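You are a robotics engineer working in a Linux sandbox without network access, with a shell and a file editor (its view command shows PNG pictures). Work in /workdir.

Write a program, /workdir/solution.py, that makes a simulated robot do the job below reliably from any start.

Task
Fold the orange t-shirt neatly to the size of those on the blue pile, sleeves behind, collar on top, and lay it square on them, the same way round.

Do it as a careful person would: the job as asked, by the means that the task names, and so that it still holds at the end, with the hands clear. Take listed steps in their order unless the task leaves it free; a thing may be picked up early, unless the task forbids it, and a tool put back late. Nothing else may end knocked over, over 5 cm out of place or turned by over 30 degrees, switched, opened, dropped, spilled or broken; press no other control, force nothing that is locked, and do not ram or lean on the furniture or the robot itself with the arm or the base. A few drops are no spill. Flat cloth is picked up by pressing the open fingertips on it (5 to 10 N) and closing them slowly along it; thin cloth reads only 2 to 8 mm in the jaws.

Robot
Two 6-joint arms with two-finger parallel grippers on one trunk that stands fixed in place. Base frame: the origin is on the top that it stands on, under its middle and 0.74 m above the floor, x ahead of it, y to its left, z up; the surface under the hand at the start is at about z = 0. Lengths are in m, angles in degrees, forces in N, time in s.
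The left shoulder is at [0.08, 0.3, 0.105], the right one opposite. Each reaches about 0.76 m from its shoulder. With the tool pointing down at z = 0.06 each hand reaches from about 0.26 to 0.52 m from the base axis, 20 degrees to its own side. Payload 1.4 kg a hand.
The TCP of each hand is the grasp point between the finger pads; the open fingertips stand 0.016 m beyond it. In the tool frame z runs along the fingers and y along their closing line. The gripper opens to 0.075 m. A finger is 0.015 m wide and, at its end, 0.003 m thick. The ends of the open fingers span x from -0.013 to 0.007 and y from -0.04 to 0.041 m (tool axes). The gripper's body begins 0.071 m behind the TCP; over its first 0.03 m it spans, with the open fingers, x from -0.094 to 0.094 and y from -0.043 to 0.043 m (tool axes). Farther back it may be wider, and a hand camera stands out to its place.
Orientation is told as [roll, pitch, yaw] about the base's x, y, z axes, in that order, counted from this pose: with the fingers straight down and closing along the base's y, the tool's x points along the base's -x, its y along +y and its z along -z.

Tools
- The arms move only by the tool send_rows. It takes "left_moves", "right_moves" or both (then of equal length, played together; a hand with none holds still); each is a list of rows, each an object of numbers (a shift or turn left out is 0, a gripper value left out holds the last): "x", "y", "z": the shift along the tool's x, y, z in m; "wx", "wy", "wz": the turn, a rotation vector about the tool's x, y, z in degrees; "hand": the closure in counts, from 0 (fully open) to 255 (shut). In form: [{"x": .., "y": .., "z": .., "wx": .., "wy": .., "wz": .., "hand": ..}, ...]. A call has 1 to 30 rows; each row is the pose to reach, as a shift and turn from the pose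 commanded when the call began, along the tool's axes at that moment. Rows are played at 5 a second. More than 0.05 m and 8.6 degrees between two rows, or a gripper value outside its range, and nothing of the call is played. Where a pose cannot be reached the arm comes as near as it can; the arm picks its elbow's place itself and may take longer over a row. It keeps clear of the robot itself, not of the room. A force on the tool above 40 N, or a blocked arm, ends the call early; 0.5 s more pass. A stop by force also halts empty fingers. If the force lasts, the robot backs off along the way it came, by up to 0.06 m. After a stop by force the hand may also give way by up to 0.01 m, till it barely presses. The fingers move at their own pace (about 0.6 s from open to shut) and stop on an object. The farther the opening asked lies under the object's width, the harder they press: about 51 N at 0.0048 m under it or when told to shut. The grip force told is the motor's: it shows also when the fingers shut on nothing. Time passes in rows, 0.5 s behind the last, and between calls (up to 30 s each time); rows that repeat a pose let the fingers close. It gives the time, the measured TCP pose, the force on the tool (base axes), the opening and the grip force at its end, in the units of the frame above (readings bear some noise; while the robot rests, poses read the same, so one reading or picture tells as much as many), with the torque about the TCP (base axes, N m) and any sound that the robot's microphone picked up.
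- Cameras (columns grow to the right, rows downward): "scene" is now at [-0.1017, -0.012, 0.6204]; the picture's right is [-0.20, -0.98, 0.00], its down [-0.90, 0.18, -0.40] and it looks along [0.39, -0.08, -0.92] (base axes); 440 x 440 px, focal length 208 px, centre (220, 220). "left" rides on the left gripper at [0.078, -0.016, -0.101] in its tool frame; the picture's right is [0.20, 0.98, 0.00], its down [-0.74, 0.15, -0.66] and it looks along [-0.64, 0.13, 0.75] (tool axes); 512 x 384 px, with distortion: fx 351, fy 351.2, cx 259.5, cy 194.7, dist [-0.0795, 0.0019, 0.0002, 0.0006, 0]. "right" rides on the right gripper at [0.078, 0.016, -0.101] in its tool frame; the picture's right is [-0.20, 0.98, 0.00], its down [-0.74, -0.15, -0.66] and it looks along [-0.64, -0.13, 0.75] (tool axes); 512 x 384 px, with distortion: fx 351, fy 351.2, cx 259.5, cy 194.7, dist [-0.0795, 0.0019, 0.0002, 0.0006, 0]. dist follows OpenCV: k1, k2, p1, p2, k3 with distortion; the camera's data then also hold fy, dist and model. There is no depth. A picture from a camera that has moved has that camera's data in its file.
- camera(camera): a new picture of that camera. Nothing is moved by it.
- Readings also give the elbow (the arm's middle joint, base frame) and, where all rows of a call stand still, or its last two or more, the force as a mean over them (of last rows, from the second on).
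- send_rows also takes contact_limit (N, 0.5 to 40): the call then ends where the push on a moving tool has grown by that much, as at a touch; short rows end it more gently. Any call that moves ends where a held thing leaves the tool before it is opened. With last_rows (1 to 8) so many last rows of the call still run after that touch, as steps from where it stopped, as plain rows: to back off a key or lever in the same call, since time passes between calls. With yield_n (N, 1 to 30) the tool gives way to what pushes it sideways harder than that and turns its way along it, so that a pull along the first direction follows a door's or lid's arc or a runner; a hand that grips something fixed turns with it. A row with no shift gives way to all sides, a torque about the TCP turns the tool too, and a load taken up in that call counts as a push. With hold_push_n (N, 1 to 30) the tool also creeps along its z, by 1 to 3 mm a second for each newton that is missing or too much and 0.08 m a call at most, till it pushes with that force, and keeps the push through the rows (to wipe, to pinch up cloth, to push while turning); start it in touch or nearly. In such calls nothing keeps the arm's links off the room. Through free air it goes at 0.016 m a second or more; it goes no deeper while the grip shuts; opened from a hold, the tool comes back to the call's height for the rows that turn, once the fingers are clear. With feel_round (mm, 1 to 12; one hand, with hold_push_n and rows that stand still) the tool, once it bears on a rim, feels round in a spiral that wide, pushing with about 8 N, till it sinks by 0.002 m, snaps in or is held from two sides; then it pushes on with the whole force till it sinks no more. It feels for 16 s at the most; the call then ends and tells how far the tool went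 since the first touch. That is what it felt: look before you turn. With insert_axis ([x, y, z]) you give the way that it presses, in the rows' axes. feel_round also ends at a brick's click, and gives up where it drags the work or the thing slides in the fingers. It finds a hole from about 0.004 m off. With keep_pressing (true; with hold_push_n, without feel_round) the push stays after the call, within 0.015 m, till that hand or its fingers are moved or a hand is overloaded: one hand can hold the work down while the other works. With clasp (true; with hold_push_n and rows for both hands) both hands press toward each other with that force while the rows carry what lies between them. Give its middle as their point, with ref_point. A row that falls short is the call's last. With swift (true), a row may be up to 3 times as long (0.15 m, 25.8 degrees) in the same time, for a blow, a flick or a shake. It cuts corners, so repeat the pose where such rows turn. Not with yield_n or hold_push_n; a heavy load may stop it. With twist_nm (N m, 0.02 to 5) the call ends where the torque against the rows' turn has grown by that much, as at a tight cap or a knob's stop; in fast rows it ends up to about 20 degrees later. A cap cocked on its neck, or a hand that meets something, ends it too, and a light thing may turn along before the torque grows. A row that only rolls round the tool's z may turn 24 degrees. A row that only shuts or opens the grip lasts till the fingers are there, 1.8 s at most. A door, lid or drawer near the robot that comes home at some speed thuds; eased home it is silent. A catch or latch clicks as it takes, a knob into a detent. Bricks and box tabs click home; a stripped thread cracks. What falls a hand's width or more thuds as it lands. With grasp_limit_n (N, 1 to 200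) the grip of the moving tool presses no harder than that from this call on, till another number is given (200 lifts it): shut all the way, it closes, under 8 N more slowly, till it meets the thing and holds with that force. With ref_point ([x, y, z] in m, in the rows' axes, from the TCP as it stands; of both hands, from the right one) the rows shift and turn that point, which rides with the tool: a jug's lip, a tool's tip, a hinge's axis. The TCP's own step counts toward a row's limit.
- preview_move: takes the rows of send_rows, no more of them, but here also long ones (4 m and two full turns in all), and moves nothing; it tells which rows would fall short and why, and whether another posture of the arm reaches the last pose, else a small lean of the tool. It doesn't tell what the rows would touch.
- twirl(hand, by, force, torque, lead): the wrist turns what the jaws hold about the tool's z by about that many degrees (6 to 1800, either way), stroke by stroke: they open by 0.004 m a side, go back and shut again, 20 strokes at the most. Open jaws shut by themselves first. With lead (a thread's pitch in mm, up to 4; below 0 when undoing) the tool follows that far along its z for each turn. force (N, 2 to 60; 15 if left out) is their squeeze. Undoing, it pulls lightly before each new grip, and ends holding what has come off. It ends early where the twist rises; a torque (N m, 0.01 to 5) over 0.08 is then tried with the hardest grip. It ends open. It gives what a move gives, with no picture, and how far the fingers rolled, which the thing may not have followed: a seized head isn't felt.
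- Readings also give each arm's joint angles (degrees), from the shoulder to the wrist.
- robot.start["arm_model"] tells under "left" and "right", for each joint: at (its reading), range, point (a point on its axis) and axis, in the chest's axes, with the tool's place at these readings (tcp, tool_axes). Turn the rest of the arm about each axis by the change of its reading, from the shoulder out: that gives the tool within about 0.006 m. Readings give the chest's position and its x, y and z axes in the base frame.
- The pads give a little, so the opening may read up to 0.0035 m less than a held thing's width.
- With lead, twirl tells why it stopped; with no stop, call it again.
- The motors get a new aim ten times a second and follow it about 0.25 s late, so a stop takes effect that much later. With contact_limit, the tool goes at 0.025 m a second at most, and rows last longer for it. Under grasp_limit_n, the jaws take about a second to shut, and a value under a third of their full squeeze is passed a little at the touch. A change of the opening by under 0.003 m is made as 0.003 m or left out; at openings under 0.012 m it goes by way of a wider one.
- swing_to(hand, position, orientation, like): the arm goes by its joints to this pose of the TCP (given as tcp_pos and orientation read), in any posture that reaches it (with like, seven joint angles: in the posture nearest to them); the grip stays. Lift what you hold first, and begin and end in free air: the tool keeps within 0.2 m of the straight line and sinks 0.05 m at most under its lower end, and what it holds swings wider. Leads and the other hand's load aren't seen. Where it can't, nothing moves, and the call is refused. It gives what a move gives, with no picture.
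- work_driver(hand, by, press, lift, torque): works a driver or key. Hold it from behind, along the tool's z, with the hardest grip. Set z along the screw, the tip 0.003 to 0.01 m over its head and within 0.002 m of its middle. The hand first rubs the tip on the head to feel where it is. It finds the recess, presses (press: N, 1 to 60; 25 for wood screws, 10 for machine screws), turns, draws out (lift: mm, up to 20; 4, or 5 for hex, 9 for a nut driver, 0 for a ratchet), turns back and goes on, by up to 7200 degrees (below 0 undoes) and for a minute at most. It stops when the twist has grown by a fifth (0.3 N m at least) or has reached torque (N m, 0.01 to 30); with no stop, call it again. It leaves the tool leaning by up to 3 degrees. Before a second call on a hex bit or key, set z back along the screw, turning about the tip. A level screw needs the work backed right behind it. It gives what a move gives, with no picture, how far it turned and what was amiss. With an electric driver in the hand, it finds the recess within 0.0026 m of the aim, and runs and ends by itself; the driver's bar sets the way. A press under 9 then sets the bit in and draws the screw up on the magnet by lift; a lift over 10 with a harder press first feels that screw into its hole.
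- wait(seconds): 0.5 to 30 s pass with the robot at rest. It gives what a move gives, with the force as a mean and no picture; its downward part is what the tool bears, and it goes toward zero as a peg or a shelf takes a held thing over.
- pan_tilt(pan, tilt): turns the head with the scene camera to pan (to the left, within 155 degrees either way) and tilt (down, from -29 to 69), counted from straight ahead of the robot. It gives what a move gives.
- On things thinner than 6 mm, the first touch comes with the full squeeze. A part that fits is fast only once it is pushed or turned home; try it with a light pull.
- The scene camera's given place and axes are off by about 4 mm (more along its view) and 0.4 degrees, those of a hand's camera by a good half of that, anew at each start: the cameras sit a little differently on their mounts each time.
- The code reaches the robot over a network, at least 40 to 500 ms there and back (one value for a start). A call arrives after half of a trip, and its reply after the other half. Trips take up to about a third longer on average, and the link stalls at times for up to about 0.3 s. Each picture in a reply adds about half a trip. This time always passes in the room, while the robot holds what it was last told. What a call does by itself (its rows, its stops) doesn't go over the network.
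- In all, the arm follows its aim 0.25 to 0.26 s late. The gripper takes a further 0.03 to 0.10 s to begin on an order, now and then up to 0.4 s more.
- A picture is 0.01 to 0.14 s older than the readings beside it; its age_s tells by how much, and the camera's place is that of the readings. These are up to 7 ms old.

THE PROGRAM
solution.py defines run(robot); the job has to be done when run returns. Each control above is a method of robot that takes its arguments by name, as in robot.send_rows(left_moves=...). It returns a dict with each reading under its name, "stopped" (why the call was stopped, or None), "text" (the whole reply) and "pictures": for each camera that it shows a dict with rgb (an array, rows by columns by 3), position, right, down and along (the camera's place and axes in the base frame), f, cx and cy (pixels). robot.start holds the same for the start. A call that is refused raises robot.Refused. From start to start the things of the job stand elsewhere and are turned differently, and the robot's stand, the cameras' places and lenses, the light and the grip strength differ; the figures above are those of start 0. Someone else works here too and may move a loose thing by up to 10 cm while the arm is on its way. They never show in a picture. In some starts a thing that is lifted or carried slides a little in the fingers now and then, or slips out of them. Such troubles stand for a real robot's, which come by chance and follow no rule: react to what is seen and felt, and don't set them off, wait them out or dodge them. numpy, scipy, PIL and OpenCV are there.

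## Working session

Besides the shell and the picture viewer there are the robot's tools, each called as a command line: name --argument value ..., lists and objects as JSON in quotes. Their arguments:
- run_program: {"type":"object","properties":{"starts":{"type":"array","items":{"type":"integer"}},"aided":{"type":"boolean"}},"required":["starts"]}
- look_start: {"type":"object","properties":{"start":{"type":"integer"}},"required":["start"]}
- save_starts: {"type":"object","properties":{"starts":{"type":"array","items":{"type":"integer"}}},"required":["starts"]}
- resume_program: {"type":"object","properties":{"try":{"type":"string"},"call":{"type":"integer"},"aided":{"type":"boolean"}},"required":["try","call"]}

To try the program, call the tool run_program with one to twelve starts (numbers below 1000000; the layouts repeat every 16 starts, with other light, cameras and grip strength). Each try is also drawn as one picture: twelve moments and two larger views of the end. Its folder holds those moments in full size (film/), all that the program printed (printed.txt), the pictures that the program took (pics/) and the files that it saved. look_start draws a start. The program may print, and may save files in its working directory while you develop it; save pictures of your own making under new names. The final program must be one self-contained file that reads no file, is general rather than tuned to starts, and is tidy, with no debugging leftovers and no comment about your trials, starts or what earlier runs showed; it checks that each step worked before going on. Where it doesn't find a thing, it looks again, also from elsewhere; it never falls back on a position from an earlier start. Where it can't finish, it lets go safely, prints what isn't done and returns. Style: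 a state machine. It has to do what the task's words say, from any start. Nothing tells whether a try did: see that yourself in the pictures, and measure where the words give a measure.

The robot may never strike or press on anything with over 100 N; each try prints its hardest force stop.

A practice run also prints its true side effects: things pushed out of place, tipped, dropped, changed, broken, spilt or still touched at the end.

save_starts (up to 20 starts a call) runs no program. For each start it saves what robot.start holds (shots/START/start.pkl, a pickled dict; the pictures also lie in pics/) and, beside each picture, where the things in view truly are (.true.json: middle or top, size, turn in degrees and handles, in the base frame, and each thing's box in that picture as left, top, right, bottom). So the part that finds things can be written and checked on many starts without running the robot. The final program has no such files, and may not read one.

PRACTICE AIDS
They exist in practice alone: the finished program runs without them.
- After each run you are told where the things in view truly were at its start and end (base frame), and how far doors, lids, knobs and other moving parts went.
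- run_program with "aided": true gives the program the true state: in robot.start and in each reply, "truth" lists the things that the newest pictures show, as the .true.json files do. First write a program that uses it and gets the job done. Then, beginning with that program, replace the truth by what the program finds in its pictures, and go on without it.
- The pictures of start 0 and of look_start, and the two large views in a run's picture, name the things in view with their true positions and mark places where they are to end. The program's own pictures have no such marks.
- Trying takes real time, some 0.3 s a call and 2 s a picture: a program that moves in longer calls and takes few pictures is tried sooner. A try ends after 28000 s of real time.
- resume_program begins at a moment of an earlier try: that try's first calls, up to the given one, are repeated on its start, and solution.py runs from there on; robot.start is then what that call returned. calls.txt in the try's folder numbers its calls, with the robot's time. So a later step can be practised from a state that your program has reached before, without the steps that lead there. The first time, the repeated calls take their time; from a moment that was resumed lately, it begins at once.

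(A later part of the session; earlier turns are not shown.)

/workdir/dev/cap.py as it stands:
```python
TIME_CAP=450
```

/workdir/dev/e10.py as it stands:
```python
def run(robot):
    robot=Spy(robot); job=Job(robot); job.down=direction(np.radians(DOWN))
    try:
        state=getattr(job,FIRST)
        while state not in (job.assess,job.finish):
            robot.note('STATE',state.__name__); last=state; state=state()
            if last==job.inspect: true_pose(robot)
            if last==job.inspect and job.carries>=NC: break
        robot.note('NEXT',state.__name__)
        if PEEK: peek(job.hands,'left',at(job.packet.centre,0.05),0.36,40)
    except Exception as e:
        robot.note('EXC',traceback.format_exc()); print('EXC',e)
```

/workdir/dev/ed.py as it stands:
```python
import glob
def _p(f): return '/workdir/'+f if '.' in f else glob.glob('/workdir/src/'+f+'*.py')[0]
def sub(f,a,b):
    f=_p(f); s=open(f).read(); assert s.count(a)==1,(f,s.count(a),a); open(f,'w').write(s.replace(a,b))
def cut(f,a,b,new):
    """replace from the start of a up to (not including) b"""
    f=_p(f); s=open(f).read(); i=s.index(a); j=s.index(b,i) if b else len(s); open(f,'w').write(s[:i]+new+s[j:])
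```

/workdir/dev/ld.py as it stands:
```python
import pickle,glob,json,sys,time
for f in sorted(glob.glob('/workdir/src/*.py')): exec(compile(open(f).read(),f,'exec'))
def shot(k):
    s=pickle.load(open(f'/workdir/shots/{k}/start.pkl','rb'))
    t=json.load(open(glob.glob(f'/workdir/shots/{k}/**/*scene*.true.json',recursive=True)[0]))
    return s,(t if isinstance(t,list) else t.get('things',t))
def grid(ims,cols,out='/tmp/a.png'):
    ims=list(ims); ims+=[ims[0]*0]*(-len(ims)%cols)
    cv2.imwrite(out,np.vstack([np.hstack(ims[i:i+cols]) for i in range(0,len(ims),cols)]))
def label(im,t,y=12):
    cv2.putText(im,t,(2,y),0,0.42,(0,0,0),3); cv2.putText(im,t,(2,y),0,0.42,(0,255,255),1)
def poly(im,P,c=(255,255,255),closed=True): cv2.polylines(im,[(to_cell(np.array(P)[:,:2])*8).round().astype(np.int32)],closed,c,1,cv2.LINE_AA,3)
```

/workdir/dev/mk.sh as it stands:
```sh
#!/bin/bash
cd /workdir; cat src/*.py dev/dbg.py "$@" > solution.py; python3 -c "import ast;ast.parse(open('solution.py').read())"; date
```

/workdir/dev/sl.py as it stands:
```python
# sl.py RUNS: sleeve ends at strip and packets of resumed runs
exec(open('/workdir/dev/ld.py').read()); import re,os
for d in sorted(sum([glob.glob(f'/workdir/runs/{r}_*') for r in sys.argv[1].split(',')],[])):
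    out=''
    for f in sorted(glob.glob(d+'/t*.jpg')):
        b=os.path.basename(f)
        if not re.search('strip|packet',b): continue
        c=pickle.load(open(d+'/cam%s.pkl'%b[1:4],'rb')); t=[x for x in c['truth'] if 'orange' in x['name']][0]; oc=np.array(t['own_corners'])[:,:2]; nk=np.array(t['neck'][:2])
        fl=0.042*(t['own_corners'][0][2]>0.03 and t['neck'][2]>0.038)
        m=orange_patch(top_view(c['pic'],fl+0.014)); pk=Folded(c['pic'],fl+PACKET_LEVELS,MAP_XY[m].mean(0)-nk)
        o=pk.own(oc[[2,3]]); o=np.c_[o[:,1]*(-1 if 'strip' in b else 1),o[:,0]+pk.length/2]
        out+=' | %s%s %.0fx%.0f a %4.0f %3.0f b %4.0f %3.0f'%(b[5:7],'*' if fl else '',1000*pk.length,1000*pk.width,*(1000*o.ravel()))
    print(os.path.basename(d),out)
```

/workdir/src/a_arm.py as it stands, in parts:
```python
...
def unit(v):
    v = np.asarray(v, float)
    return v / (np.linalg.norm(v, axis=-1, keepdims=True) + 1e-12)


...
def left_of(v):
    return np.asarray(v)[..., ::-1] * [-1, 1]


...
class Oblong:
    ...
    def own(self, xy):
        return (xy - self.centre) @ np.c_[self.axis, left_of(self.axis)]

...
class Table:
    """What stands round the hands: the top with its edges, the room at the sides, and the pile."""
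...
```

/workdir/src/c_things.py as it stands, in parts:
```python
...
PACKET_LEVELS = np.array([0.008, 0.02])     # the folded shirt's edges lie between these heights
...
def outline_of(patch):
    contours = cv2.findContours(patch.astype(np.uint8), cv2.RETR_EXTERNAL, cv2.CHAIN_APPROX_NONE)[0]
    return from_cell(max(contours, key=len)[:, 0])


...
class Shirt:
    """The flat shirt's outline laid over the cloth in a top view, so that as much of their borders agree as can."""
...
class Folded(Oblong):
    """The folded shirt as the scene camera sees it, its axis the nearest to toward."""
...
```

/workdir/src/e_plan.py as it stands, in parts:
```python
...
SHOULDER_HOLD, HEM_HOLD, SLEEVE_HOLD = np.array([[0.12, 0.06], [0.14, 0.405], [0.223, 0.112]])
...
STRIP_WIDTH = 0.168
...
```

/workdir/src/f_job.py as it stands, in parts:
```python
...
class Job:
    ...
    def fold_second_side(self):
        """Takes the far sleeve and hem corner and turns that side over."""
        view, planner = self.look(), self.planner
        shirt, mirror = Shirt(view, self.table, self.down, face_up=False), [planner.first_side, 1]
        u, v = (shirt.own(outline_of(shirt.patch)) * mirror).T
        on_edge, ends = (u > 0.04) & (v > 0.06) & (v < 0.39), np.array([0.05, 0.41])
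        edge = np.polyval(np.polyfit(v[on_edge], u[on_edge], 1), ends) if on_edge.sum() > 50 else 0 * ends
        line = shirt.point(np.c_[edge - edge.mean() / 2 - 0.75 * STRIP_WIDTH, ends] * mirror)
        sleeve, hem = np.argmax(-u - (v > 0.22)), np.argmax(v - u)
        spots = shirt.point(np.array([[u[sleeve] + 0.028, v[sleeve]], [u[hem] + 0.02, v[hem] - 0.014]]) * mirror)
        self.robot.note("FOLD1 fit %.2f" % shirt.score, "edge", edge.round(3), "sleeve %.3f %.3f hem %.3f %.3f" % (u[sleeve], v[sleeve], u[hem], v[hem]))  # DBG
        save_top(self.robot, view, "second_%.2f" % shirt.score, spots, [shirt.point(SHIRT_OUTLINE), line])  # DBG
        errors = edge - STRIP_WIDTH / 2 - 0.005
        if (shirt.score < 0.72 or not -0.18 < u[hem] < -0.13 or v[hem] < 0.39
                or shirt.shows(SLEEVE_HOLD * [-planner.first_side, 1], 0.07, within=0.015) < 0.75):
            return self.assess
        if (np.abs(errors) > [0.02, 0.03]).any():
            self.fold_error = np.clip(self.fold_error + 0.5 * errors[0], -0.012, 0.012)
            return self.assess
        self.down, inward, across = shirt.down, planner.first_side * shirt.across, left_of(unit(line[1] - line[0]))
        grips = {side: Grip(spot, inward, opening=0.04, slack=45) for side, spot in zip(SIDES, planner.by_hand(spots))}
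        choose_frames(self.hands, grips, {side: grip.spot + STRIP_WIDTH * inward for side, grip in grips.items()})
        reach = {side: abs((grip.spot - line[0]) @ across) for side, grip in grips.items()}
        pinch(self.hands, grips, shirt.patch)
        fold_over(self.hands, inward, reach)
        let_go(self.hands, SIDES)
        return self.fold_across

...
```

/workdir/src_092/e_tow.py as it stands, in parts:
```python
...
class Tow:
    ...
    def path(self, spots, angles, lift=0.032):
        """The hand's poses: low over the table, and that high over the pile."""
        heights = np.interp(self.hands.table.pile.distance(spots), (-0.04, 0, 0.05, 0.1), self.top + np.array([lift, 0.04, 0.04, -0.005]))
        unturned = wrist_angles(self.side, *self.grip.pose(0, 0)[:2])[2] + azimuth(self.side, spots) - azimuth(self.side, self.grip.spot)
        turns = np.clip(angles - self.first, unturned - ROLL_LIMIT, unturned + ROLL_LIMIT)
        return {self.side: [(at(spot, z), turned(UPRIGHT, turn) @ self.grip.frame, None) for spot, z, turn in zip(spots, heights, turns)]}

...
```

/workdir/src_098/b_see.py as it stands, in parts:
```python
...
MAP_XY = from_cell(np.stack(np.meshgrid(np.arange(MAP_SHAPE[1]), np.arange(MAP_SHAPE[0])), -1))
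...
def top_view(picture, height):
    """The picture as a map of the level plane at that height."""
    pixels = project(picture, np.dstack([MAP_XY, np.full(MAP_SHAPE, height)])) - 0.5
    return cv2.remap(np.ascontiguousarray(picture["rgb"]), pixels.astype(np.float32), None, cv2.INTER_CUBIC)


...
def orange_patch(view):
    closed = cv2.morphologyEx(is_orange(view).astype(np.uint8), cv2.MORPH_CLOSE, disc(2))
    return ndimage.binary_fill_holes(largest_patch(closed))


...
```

View /tmp/b.png

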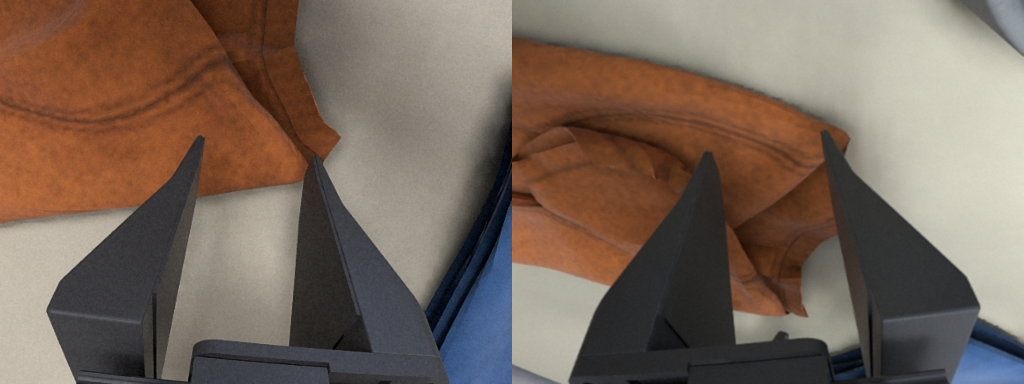

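View /tmp/a.png

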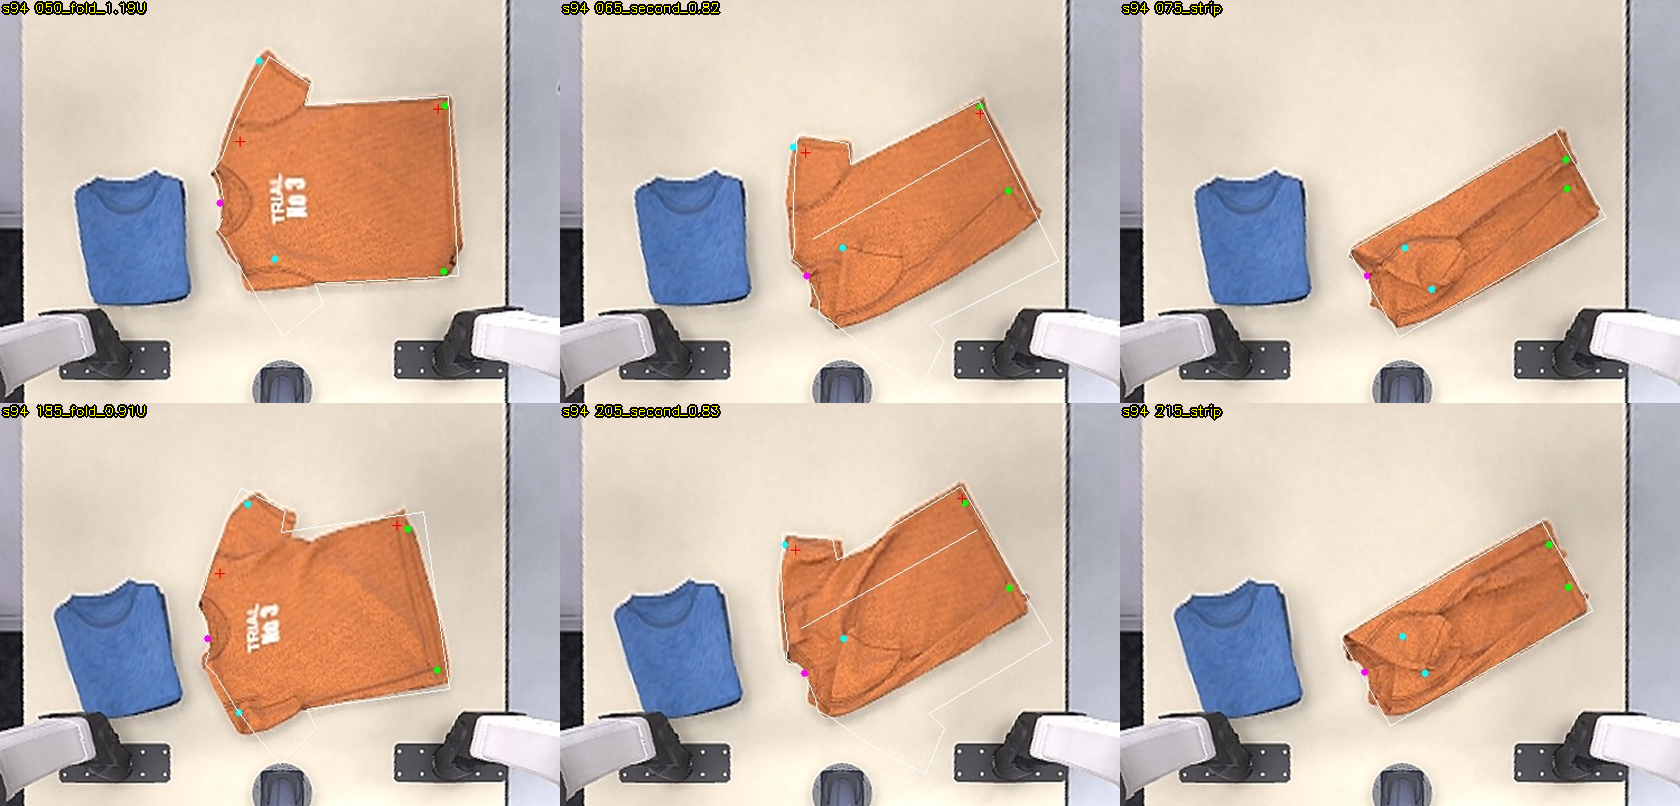

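```bash
cd /workdir; cat > dev/t_neck.py <<'E'
# distance of the true neck from the first-fold edge and from the second-fold edge; sleeve ends after the cross fold
exec(open('/workdir/dev/ld.py').read()); import re,os
for d in sorted(sum([glob.glob(f'/workdir/runs/{r}_*') for r in sys.argv[1].split(',')],[])):
    st=int(d.split('start')[1]); fs=1 if st%16 in(0,4,11,12,14) else -1; out=''; L=open(d+'/log.txt').read(); stage=0
    for f in sorted(glob.glob(d+'/t*.jpg')):
        b=os.path.basename(f)
        if not re.search('second|strip|packet',b): continue
        c=pickle.load(open(d+'/cam%s.pkl'%b[1:4],'rb')); t=[x for x in c['truth'] if 'orange' in x['name']][0]; oc=np.array(t['own_corners'])[:,:2]; nk=np.array(t['neck'][:2])
        if 'second' in b:
            if out: print(out)
            m=orange_patch(top_view(c['pic'],0.006)); P=outline_of(m); dn=unit(oc[:2].mean(0)-nk); first=2+np.argmin(np.abs((oc[2:]-nk)@left_of(dn)))
            S=Shirt(top_view(c['pic'],0.006),Table(),dn,face_up=False); o=S.own(nk)*[fs,1]
            e=re.search(r'#%d t\d+ FOLD1 (.*)'%int(b[1:4]),L)[1]; out='%d %s %s neck-in-template %3.0f %3.0f'%(st,'L' if fs>0 else 'R',e.split('sleeve')[0],*(1000*o)); stage=1; continue
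        fl=0.042*(t['own_corners'][0][2]>0.03 and t['neck'][2]>0.038)
        m=orange_patch(top_view(c['pic'],fl+0.014)); pk=Folded(c['pic'],fl+PACKET_LEVELS,MAP_XY[m].mean(0)-nk)
        sg=fs*(-1 if 'strip' in b else 1); o=pk.own(np.vstack([oc[[first,5-first]],nk])); o=np.c_[o[:,1]*sg,o[:,0]+pk.length/2]
        if 'strip' in b and stage==1:
            q=pk.own(outline_of(pk.patch)); k=(q[:,0]+pk.length/2>0.03)&(q[:,0]+pk.length/2<0.07); u=q[k,1]*sg
            out+=' | st w%.0f 1st-edge %3.0f 2nd-edge %3.0f slv %3.0f'%(1000*pk.width,1000*(u.max()-o[2,0]),1000*(o[2,0]-u.min()),1000*o[1,0]); stage=2
        elif 'packet' in b and stage==2:
            out+=' | pa w%.0f neck %3.0f 1st %4.0f 2nd %4.0f top %.0f'%(1000*pk.width,1000*o[2,0],1000*o[0,0],1000*o[1,0],1000*t['top_z']); stage=3
    if out: print(out)
E
python3 dev/t_neck.py 096,098
```

```text
64 L fit 0.88 edge [0.112 0.069]  neck-in-template  -4  16 | st w177 1st-edge 121 2nd-edge  58 slv  41 | pa w185 neck -31 1st  -26 2nd    1 top 57
66 R fit 0.91 edge [0.089 0.107]  neck-in-template   2  13 | st w180 1st-edge  83 2nd-edge  88 slv  37 | pa w190 neck -13 1st  -29 2nd   29 top 49
67 R fit 0.80 edge [0.093 0.111]  neck-in-template -14   7 | st w189 1st-edge 101 2nd-edge  87 slv   3 | pa w203 neck -17 1st    8 2nd   -2 top 38
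68 L fit 0.79 edge [0.097 0.092]  neck-in-template  -2  10 | st w177 1st-edge 100 2nd-edge  74 slv  37 | pa w189 neck  -6 1st  -37 2nd  -51 top 62
70 R fit 0.94 edge [0.098 0.106]  neck-in-template -13   6 | st w187 1st-edge 111 2nd-edge  76 slv  19 | pa w195 neck -18 1st  -14 2nd    1 top 42
72 R fit 0.90 edge [0.106 0.104]  neck-in-template   1   7 | st w191 1st-edge 104 2nd-edge  85 slv  27
73 R fit 0.86 edge [0.1   0.091]  neck-in-template  -8   6 | st w176 1st-edge 107 2nd-edge  70 slv  40 | pa w191 neck -37 1st    7 2nd   15 top 42
73 R fit 0.89 edge [0.098 0.092]  neck-in-template -10   5 | st w182 1st-edge 108 2nd-edge  77 slv  21 | pa w193 neck -17 1st   52 2nd   22 top 49
74 R fit 0.90 edge [0.089 0.1  ]  neck-in-template  -4   3 | st w187 1st-edge  92 2nd-edge  99 slv  22 | pa w198 neck   0 1st   35 2nd   10 top 47
77 R fit 0.88 edge [0.088 0.105]  neck-in-template  -1   5 | st w160 1st-edge  89 2nd-edge  89 slv  11 | pa w174 neck   5 1st  -20 2nd  -19 top 48
79 R fit 0.88 edge [0.1   0.105]  neck-in-template  -8   8 | st w190 1st-edge 100 2nd-edge  92 slv  24 | pa w207 neck -18 1st   -5 2nd   10 top 43
81 R fit 0.83 edge [0.073 0.091]  neck-in-template -27  21 | st w174 1st-edge  93 2nd-edge  77 slv  25
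84 L fit 0.88 edge [0.104 0.095]  neck-in-template  13   9 | st w173 1st-edge  94 2nd-edge  75 slv  59 | pa w185 neck  -8 1st   61 2nd  -90 top 39
85 R fit 0.82 edge [0.087 0.088]  neck-in-template -24  11 | st w178 1st-edge 105 2nd-edge  73 slv   4 | pa w201 neck -14 1st   59 2nd  -43 top 55
87 R fit 0.85 edge [0.112 0.099]  neck-in-template   4  -4
87 R fit 0.86 edge [0.111 0.103]  neck-in-template   3  -4
88 R fit 0.88 edge [0.107 0.098]  neck-in-template   4  -7 | st w182 1st-edge 105 2nd-edge  78 slv  29 | pa w200 neck  -1 1st   28 2nd  -20 top 40
89 R fit 0.82 edge [0.094 0.099]  neck-in-template  -6  -0 | st w170 1st-edge 103 2nd-edge  64 slv  26 | pa w183 neck -17 1st   35 2nd  -69 top 46
90 R fit 0.82 edge [0.085 0.092]  neck-in-template  -1  -6 | st w180 1st-edge  86 2nd-edge 101 slv  24 | pa w189 neck   7 1st   37 2nd  -71 top 39
92 L fit 0.87 edge [0.112 0.097]  neck-in-template   5   6
92 L fit 0.91 edge [0.112 0.089]  neck-in-template   1   5
92 L fit 0.84 edge [0.112 0.089]  neck-in-template   1   2
92 L fit 0.87 edge [0.107 0.089]  neck-in-template  -2   6 | st w183 1st-edge 112 2nd-edge  76 slv  29
93 R fit 0.87 edge [0.1   0.099]  neck-in-template  -6   7 | st w143 1st-edge 108 2nd-edge  39 slv  29
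93 R fit 0.82 edge [0.11  0.083]  neck-in-template  -4   7
93 R fit 0.78 edge [0.094 0.086]  neck-in-template -15   5 | st w153 1st-edge 110 2nd-edge  43 slv  38
94 L fit 0.82 edge [0.108 0.087]  neck-in-template -15   9 | st w173 1st-edge 121 2nd-edge  51 slv  41 | pa w183 neck -23 1st   44 2nd -102 top 51
94 L fit 0.83 edge [0.089 0.097]  neck-in-template -14  15 | st w177 1st-edge 106 2nd-edge  68 slv  37 | pa w197 neck -20 1st   11 2nd  -97 top 48
```

```bash
cd /workdir; grep -n "^FOLD_HOLD\|^STRIP_WIDTH\|^STRIP_BITE" src_095/*.py src_098/*.py src/*.py; grep -n "def fold_second_side" -A22 src_098/f_job.py | cut -c1-170 | grep -v DBG;  python3 dev/cx.py 098 'second' 290 84 85 87 88 89 90 92 94
```

```text
src_095/e_plan.py:11:FOLD_HOLD = np.array([[0.106, 0.05], HEM_HOLD])                         # the shoulder on the first fold's line, and the hem
src_095/e_plan.py:13:STRIP_WIDTH = 0.178
src_095/e_plan.py:14:STRIP_BITE = np.array([0.045, 0.021])                                   # from the strip's end and side to a shoulder's grip
src_098/e_plan.py:11:FOLD_HOLD = np.array([[0.101, 0.05], HEM_HOLD])                         # the shoulder on the first fold's line, and the hem
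src_098/e_plan.py:13:STRIP_WIDTH = 0.172
src_098/e_plan.py:14:STRIP_BITE = np.array([0.045, 0.021])                                   # from the strip's end and side to a shoulder's grip
src/e_plan.py:11:FOLD_HOLD = np.array([[0.094, 0.05], HEM_HOLD])                         # the shoulder on the first fold's line, and the hem
src/e_plan.py:13:STRIP_WIDTH = 0.168
src/e_plan.py:14:STRIP_BITE = np.array([0.045, 0.021])                                   # from the strip's end and side to a shoulder's grip
221:    def fold_second_side(self):
222-        """Takes the far sleeve and hem corner and turns that side over."""
223-        view, planner = self.look(), self.planner
224-        shirt, mirror = Shirt(view, self.table, self.down, face_up=False), [planner.first_side, 1]
225-        u, v = (shirt.own(outline_of(shirt.patch)) * mirror).T
226-        on_edge, ends = (u > 0.04) & (v > 0.06) & (v < 0.39), np.array([0.05, 0.41])
227-        edge = np.polyval(np.polyfit(v[on_edge], u[on_edge], 1), ends) if on_edge.sum() > 50 else 0 * ends
228-        line = shirt.point(np.c_[edge - edge.mean() / 2 - 0.75 * STRIP_WIDTH, ends] * mirror)
229-        sleeve, hem = np.argmax(-u - (v > 0.22)), np.argmax(v - u)
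230-        spots = shirt.point(np.array([[u[sleeve] + 0.028, v[sleeve]], [u[hem] + 0.02, v[hem] - 0.014]]) * mirror)
233-        if shirt.score < 0.72 or (np.abs(edge - STRIP_WIDTH / 2 - 0.004) > [0.019, 0.03]).any() or not -0.18 < u[hem] < -0.13 or v[hem] < 0.39:
234-            return self.assess
235-        self.down, inward = shirt.down, planner.first_side * shirt.across
236-        grips = {side: Grip(spot, inward, opening=0.04, slack=45) for side, spot in zip(SIDES, planner.by_hand(spots))}
237-        reach = {side: abs((grip.spot - line[0]) @ left_of(unit(line[1] - line[0]))) for side, grip in grips.items()}
238-        choose_frames(self.hands, grips, {side: grip.spot + 2 * reach[side] * inward for side, grip in grips.items()})
239-        pinch(self.hands, grips, shirt.patch)
240-        fold_over(self.hands, inward, reach)
241-        let_go(self.hands, SIDES)
242-        return self.fold_across
243-
```

```bash
cd /workdir; cat > /tmp/ed7.py <<'E'
exec(open('/workdir/dev/ed.py').read())
sub('e_plan',"FOLD_HOLD = np.array([[0.094, 0.05], HEM_HOLD])","FOLD_HOLD = np.array([[0.089, 0.05], HEM_HOLD])")
sub('e_plan',"STRIP_WIDTH = 0.168\n","FOLD_EDGE = np.array([0.086, 0.093])                                    # where that fold then lies at shoulder and hem\nSTRIP_WIDTH = 0.168\n")
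sub('f_job',"errors = edge - STRIP_WIDTH / 2 - 0.005","errors = edge - FOLD_EDGE")
E
python3 /tmp/ed7.py; cat > /tmp/p.py <<'E'
DOWN=-60; FIRST='fold_across'; PEEK=False; NC=0
CROSS_ROLL=np.radians([0,75])
E
dev/mk.sh dev/e8.py dev/e10.py /tmp/p.py
```

```text
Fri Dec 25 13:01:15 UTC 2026
```

resume_program --try "098_start94" --call 75 --aided true

```text
start 94: the program ran to its end; ended at 212 s after 21 calls; force stops 0; side effects: none; picture: runs/105_start94/film.png
truly, at the start (base frame, m): orange t-shirt middle [0.212, -0.058, 0.028], its own corners (two of the hem, then the upper outer ends) [[0.147, -0.048, 0.002], [0.186, -0.131, 0.002], [0.22, -0.154, 0.001], [0.158, 0.018, 0.001]], the middle of its top edge [0.313, -0.066, 0.002], 20% lying open; folded blue t-shirt middle [0.263, 0.251, 0.031], turned -84.0 degrees; folded blue t-shirt middle [0.275, 0.26, 0.01], turned -86.0 degrees
truly, at the end (base frame, m): orange t-shirt middle [0.228, -0.037, 0.015], its own corners (two of the hem, then the upper outer ends) [[0.288, -0.079, 0.009], [0.245, -0.079, 0.008], [0.272, -0.082, 0.007], [0.287, -0.03, 0.015]], the middle of its top edge [0.294, -0.101, 0.034], 27% lying open; folded blue t-shirt middle [0.263, 0.251, 0.031], turned -84.0 degrees; folded blue t-shirt middle [0.275, 0.26, 0.01], turned -86.0 degrees
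```

```bash
cd /workdir; python3 dev/sl.py 099,100,104,105; grep "crossing\|no way\|PACKET\|TRUE\|COLLAR\|SHIFT\||" runs/105_start94/log.txt | cut -c1-300; python3 dev/cx.py 099,104,105 'crossed' 360 94
```

```text
099_start94  | st 417x172 a  -47  89 b   40  94 | pa 221x178 a  -26  62 b  -50  79
100_start94  | st 416x173 a  -46  89 b   41  94 | pa 229x182 a  -24  78 b  -94  99
104_start94  | st 416x173 a  -46  89 b   41  94 | pa 220x186 a  -25  56 b -106 115
105_start94  | st 416x173 a  -46  89 b   41  94 | pa 216x183 a  -15  54 b  -55  89
#5 t148 no way 0.6 0.16 1 the arms would come too near each other
#5 t148 no way 0.6 0.19 1 the arms would come too near each other
#5 t148 crossing cost 0.9 advance 0.22 room 0.029 (-1, 1) tilts [30, 3, 41, 3] rolls [9, -75] q6 [-8, 38, -47, 70]
#21 t211 PACKET 0.216 x 0.183 fill 0.96 over 0.010 print True miss 0.440 off [0.059 0.29 ] turn -63
#21 t211 COLLAR 0.033
#21 t211 TRUE mid [0.062 0.284] turn -63 size 0.201 x 0.174 neck [0.006 0.353] top 0.058 pile [0.263, 0.251] -84.0
```

View /tmp/a.png

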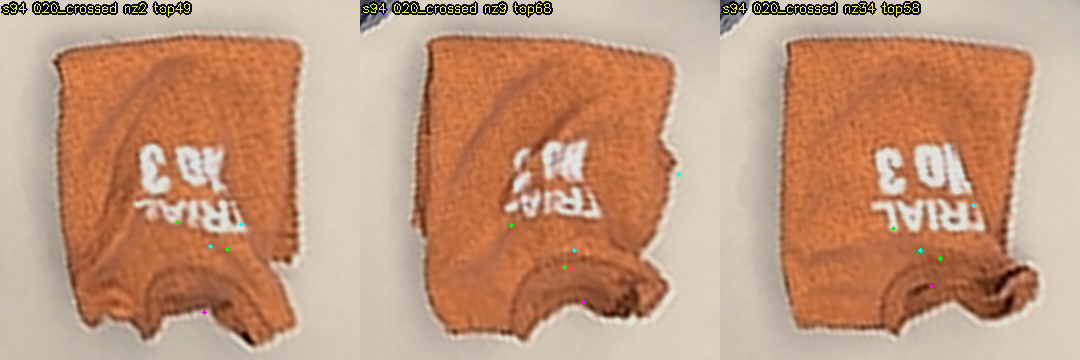

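```bash
cd /workdir; python3 dev/dry.py 0:4 13:5 2>&1 | cut -c1-250; echo "TIME_CAP=760" > dev/cap.py; dev/mk.sh dev/cap.py; rm -rf src_106; cp -r src src_106
```

```text
13:5 clock 154 cpu 48 spre turn21 turn30 fold second strip crossed packet packet packet | finish | crossing cost 0.7 advance 0.16 room 0.021 (-1, 1) tilts [5, 3, 5, 3] rolls [75, -75] q6 [113, 29, 59, 113] CARRY left [0.24 0.06] -22.0 z [0.245 0.02 0
0:4 clock 133 cpu 54 spre turn12 fold second strip crossed packet packet packet | finish | crossing cost 0.7 advance 0.19 room 0.032 (-1, 1) tilts [25, 10, 36, 10] rolls [63, -74] q6 [-34, 25, -113, 53] CARRY left [0.5 0.06] 160.0 z [0.15 0.11 0.172]
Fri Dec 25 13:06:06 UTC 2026
```

run_program --starts '[208,209,211,212,214,215,216,219,220,221,222,223]' --aided true

```text
start 208: the program ran to its end; ended at 773 s after 434 calls; force stops 0; side effects: none; picture: runs/106_start208/film.png
truly, at the start (base frame, m): orange t-shirt middle [0.203, -0.054, 0.028], its own corners (two of the hem, then the upper outer ends) [[0.143, -0.027, 0.002], [0.159, -0.118, 0.002], [0.186, -0.149, 0.001], [0.17, 0.034, 0.001]], the middle of its top edge [0.299, -0.088, 0.002], 20% lying open; folded blue t-shirt middle [0.266, 0.238, 0.031], turned -60.0 degrees; folded blue t-shirt middle [0.272, 0.243, 0.01], turned -62.0 degrees
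truly, at the end (base frame, m): orange t-shirt middle [0.227, 0.007, 0.011], its own corners (two of the hem, then the upper outer ends) [[0.297, 0.008, 0.021], [0.356, 0.141, 0.016], [0.404, -0.024, 0.008], [0.26, -0.063, 0.014]], the middle of its top edge [0.194, -0.152, 0.002], 46% lying open; folded blue t-shirt middle [0.266, 0.237, 0.031], turned -60.0 degrees; folded blue t-shirt middle [0.272, 0.242, 0.01], turned -63.0 degrees
CAP

start 209: the program ran to its end; ended at 770 s after 420 calls; force stops 0; side effects: none; picture: runs/106_start209/film.png
truly, at the start (base frame, m): orange t-shirt middle [0.357, 0.169, 0.028], its own corners (two of the hem, then the upper outer ends) [[0.418, 0.147, 0.002], [0.396, 0.236, 0.002], [0.367, 0.265, 0.001], [0.395, 0.084, 0.001]], the middle of its top edge [0.258, 0.197, 0.002], 20% lying open; folded blue t-shirt middle [0.404, -0.183, 0.031], turned 81.0 degrees; folded blue t-shirt middle [0.394, -0.181, 0.01], turned 78.0 degrees
truly, at the end (base frame, m): orange t-shirt middle [0.299, 0.218, 0.004], its own corners (two of the hem, then the upper outer ends) [[0.444, 0.434, 0.002], [0.181, 0.446, 0.017], [0.275, 0.111, 0.007], [0.515, 0.097, 0.007]], the middle of its top edge [0.267, 0.018, 0.002], 84% lying open; folded blue t-shirt middle [0.404, -0.183, 0.031], turned 81.0 degrees; folded blue t-shirt middle [0.394, -0.181, 0.01], turned 78.0 degrees
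CAP

start 211: the program ran to its end; ended at 774 s after 395 calls; force stops 0; side effects: none; picture: runs/106_start211/film.png
truly, at the start (base frame, m): orange t-shirt middle [0.297, 0.196, 0.028], its own corners (two of the hem, then the upper outer ends) [[0.361, 0.206, 0.002], [0.299, 0.274, 0.002], [0.26, 0.286, 0.001], [0.371, 0.14, 0.001]], the middle of its top edge [0.197, 0.173, 0.002], 20% lying open; folded blue t-shirt middle [0.352, -0.151, 0.031], turned 81.0 degrees; folded blue t-shirt middle [0.342, -0.148, 0.01], turned 78.0 degrees
truly, at the end (base frame, m): orange t-shirt middle [0.36, 0.197, 0.005], its own corners (two of the hem, then the upper outer ends) [[0.145, 0.332, 0.002], [0.165, 0.086, 0.015], [0.452, -0.031, 0.005], [0.513, 0.374, 0.004]], the middle of its top edge [0.559, 0.164, 0.002], 85% lying open; folded blue t-shirt middle [0.352, -0.151, 0.031], turned 81.0 degrees; folded blue t-shirt middle [0.342, -0.148, 0.01], turned 78.0 degrees
spread: a move ended early: stopped in row 21 (right hand): the held thing left the tool; the commanded pose is now the measured one
turn_over: the fingers keep closing on nothing
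CAP

start 212: the program ran to its end; ended at 616 s after 344 calls; force stops 0; side effects: none; picture: runs/106_start212/film.png
truly, at the start (base frame, m): orange t-shirt middle [0.183, -0.14, 0.028], its own corners (two of the hem, then the upper outer ends) [[0.125, -0.11, 0.002], [0.136, -0.202, 0.002], [0.161, -0.234, 0.001], [0.156, -0.051, 0.001]], the middle of its top edge [0.277, -0.18, 0.002], 20% lying open; folded blue t-shirt middle [0.247, 0.321, 0.031], turned -88.0 degrees; folded blue t-shirt middle [0.257, 0.325, 0.01], turned -91.0 degrees
truly, at the end (base frame, m): orange t-shirt middle [0.237, 0.336, 0.054], its own corners (two of the hem, then the upper outer ends) [[0.309, 0.41, 0.05], [0.31, 0.346, 0.047], [0.258, 0.362, 0.061], [0.275, 0.367, 0.047]], the middle of its top edge [0.358, 0.326, 0.043], 28% lying open; folded blue t-shirt middle [0.245, 0.319, 0.031], turned -88.0 degrees; folded blue t-shirt middle [0.255, 0.324, 0.01], turned -90.0 degrees
The shirt is folded and lies square on the pile.

start 214: the program ran to its end; ended at 441 s after 221 calls; force stops 0; side effects: none; picture: runs/106_start214/film.png
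truly, at the start (base frame, m): orange t-shirt middle [0.305, 0.12, 0.028], its own corners (two of the hem, then the upper outer ends) [[0.37, 0.119, 0.002], [0.321, 0.196, 0.002], [0.284, 0.215, 0.001], [0.368, 0.052, 0.001]], the middle of its top edge [0.203, 0.116, 0.002], 20% lying open; folded blue t-shirt middle [0.347, -0.284, 0.031], turned 66.0 degrees; folded blue t-shirt middle [0.338, -0.289, 0.01], turned 64.0 degrees
truly, at the end (base frame, m): orange t-shirt middle [0.35, -0.292, 0.054], its own corners (two of the hem, then the upper outer ends) [[0.291, -0.307, 0.053], [0.327, -0.199, 0.05], [0.304, -0.3, 0.061], [0.315, -0.25, 0.053]], the middle of its top edge [0.238, -0.246, 0.034], 31% lying open; folded blue t-shirt middle [0.341, -0.291, 0.01], turned 62.0 degrees
The shirt is folded and lies square on the pile.

start 215: the program ran to its end; ended at 774 s after 402 calls; force stops 0; side effects: none; picture: runs/106_start215/film.png
truly, at the start (base frame, m): orange t-shirt middle [0.272, 0.077, 0.028], its own corners (two of the hem, then the upper outer ends) [[0.325, 0.038, 0.002], [0.328, 0.13, 0.002], [0.308, 0.166, 0.001], [0.285, -0.016, 0.001]], the middle of its top edge [0.185, 0.13, 0.002], 20% lying open; folded blue t-shirt middle [0.353, -0.303, 0.031], turned 95.0 degrees; folded blue t-shirt middle [0.341, -0.31, 0.01], turned 93.0 degrees
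truly, at the end (base frame, m): orange t-shirt middle [0.309, -0.035, 0.016], its own corners (two of the hem, then the upper outer ends) [[0.426, -0.143, 0.002], [0.533, 0.047, 0.003], [0.36, -0.028, 0.002], [0.283, -0.108, 0.001]], the middle of its top edge [0.152, 0.023, 0.008], 41% lying open; folded blue t-shirt middle [0.354, -0.303, 0.031], turned 95.0 degrees; folded blue t-shirt middle [0.342, -0.31, 0.01], turned 92.0 degrees
CAP

start 216: the program ran to its end; ended at 782 s after 426 calls; force stops 0; side effects: none; picture: runs/106_start216/film.png
truly, at the start (base frame, m): orange t-shirt middle [0.347, 0.228, 0.028], its own corners (two of the hem, then the upper outer ends) [[0.41, 0.211, 0.002], [0.381, 0.298, 0.002], [0.35, 0.325, 0.001], [0.392, 0.146, 0.001]], the middle of its top edge [0.247, 0.248, 0.002], 21% lying open; folded blue t-shirt middle [0.226, -0.108, 0.031], turned 109.0 degrees; folded blue t-shirt middle [0.218, -0.118, 0.01], turned 106.0 degrees
truly, at the end (base frame, m): orange t-shirt middle [0.228, -0.102, 0.054], its own corners (two of the hem, then the upper outer ends) [[0.196, -0.185, 0.05], [0.102, -0.04, 0.041], [0.191, -0.092, 0.054], [0.186, -0.118, 0.051]], the middle of its top edge [0.126, -0.144, 0.044], 31% lying open; folded blue t-shirt middle [0.227, -0.108, 0.031], turned 109.0 degrees; folded blue t-shirt middle [0.218, -0.118, 0.01], turned 106.0 degrees
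spread: a move ended early: stopped in row 22 (right hand): the held thing left the tool; the commanded pose is now the measured one
fold_first_side: a move ended early: stopped in row 4 (left hand): the held thing left the tool; the commanded pose is now the measured one
fold_second_side: the fingers keep closing on nothing
fold_second_side: the right hand cannot pinch at [0.522 0.156]
fold_second_side: the right hand cannot pinch at [0.522 0.16 ]
CAP

start 219: the program ran to its end; ended at 767 s after 373 calls; force stops 1, the hardest at 40 N; side effects: none; picture: runs/106_start219/film.png
truly, at the start (base frame, m): orange t-shirt middle [0.16, 0.06, 0.028], its own corners (two of the hem, then the upper outer ends) [[0.184, 0.121, 0.002], [0.094, 0.101, 0.002], [0.064, 0.074, 0.001], [0.246, 0.096, 0.001]], the middle of its top edge [0.13, -0.037, 0.002], 21% lying open; folded blue t-shirt middle [0.587, 0.073, 0.031], turned 165.0 degrees; folded blue t-shirt middle [0.587, 0.064, 0.01], turned 162.0 degrees
truly, at the end (base frame, m): orange t-shirt middle [0.286, -0.07, 0.006], its own corners (two of the hem, then the upper outer ends) [[0.501, -0.223, 0.01], [0.482, 0.073, 0.019], [0.177, 0.014, 0.001], [0.245, -0.254, 0.001]], the middle of its top edge [0.158, -0.036, 0.01], 77% lying open
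carry: a move ended early: it fell short
recover: the left hand cannot reach [0.741 0.122 0.025]
CAP

start 220: the program ran to its end; ended at 775 s after 355 calls; force stops 0; side effects: none; picture: runs/106_start220/film.png
truly, at the start (base frame, m): orange t-shirt middle [0.205, -0.067, 0.028], its own corners (two of the hem, then the upper outer ends) [[0.141, -0.052, 0.002], [0.174, -0.138, 0.002], [0.205, -0.164, 0.001], [0.157, 0.013, 0.001]], the middle of its top edge [0.306, -0.084, 0.002], 20% lying open; folded blue t-shirt middle [0.261, 0.311, 0.031], turned -95.0 degrees; folded blue t-shirt middle [0.271, 0.31, 0.01], turned -97.0 degrees
truly, at the end (base frame, m): orange t-shirt middle [0.285, -0.1, 0.006], its own corners (two of the hem, then the upper outer ends) [[0.247, -0.356, 0.011], [0.37, -0.147, 0.009], [0.189, 0.135, 0.005], [0.489, -0.175, 0.004]], the middle of its top edge [0.362, 0.05, 0.003], 62% lying open; folded blue t-shirt middle [0.255, 0.312, 0.031], turned -95.0 degrees
carry: a move ended early: it fell short
turn_over: the fingers keep closing on nothing
CAP

start 221: the program ran to its end; ended at 764 s after 349 calls; force stops 1, the hardest at 40 N; side effects: none; picture: runs/106_start221/film.png
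truly, at the start (base frame, m): orange t-shirt middle [0.205, 0.106, 0.028], its own corners (two of the hem, then the upper outer ends) [[0.27, 0.109, 0.002], [0.215, 0.183, 0.002], [0.178, 0.199, 0.001], [0.273, 0.042, 0.001]], the middle of its top edge [0.103, 0.094, 0.002], 20% lying open; folded blue t-shirt middle [0.277, -0.289, 0.031], turned 109.0 degrees; folded blue t-shirt middle [0.268, -0.299, 0.01], turned 106.0 degrees
truly, at the end (base frame, m): orange t-shirt middle [0.263, 0.16, 0.007], its own corners (two of the hem, then the upper outer ends) [[0.359, 0.35, 0.002], [0.166, 0.392, 0.015], [0.195, 0.09, 0.001], [0.473, 0.014, 0.004]], the middle of its top edge [0.213, -0.028, 0.012], 78% lying open; folded blue t-shirt middle [0.277, -0.289, 0.031], turned 109.0 degrees; folded blue t-shirt middle [0.268, -0.299, 0.01], turned 106.0 degrees; gripper finger middle [0.155, 0.779, 0.032], turned 85.0 degrees; gripper finger middle [0.09, 0.771, 0.032], turned -86.0 degrees
spread: a move ended early: stopped in row 9 (right hand): the force on the tool passed its limit at 40 N (the readings are from after the stop); the commanded pose is now the measured one
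CAP

start 222: the program ran to its end; ended at 775 s after 444 calls; force stops 0; side effects: none; picture: runs/106_start222/film.png
truly, at the start (base frame, m): orange t-shirt middle [0.212, -0.058, 0.028], its own corners (two of the hem, then the upper outer ends) [[0.147, -0.048, 0.002], [0.186, -0.131, 0.002], [0.22, -0.154, 0.001], [0.158, 0.018, 0.001]], the middle of its top edge [0.313, -0.066, 0.002], 20% lying open; folded blue t-shirt middle [0.263, 0.251, 0.031], turned -84.0 degrees; folded blue t-shirt middle [0.275, 0.26, 0.01], turned -86.0 degrees
truly, at the end (base frame, m): orange t-shirt middle [0.327, -0.024, 0.016], its own corners (two of the hem, then the upper outer ends) [[0.413, -0.004, 0.002], [0.438, -0.097, 0.017], [0.191, -0.098, 0.02], [0.474, 0.021, 0.037]], the middle of its top edge [0.222, 0.04, 0.002], 33% lying open; folded blue t-shirt middle [0.262, 0.253, 0.031], turned -82.0 degrees; folded blue t-shirt middle [0.274, 0.262, 0.01], turned -85.0 degrees
CAP

start 223: the program ran to its end; ended at 355 s after 200 calls; force stops 0; side effects: none; picture: runs/106_start223/film.png
truly, at the start (base frame, m): orange t-shirt middle [0.281, 0.118, 0.028], its own corners (two of the hem, then the upper outer ends) [[0.341, 0.092, 0.002], [0.326, 0.182, 0.002], [0.299, 0.213, 0.001], [0.313, 0.031, 0.001]], the middle of its top edge [0.185, 0.153, 0.002], 21% lying open; folded blue t-shirt middle [0.286, -0.184, 0.031], turned 89.0 degrees; folded blue t-shirt middle [0.276, -0.186, 0.01], turned 87.0 degrees
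truly, at the end (base frame, m): orange t-shirt middle [0.301, -0.183, 0.056], its own corners (two of the hem, then the upper outer ends) [[0.21, -0.219, 0.049], [0.232, -0.131, 0.046], [0.284, -0.166, 0.048], [0.258, -0.169, 0.053]], the middle of its top edge [0.188, -0.154, 0.043], 29% lying open; folded blue t-shirt middle [0.286, -0.184, 0.031], turned 89.0 degrees; folded blue t-shirt middle [0.276, -0.186, 0.01], turned 87.0 degrees
spread: a move ended early: stopped in row 21 (left hand): the held thing left the tool; the commanded pose is now the measured one
turn_over: a move ended early: it fell short
The shirt is folded and lies square on the pile.
```

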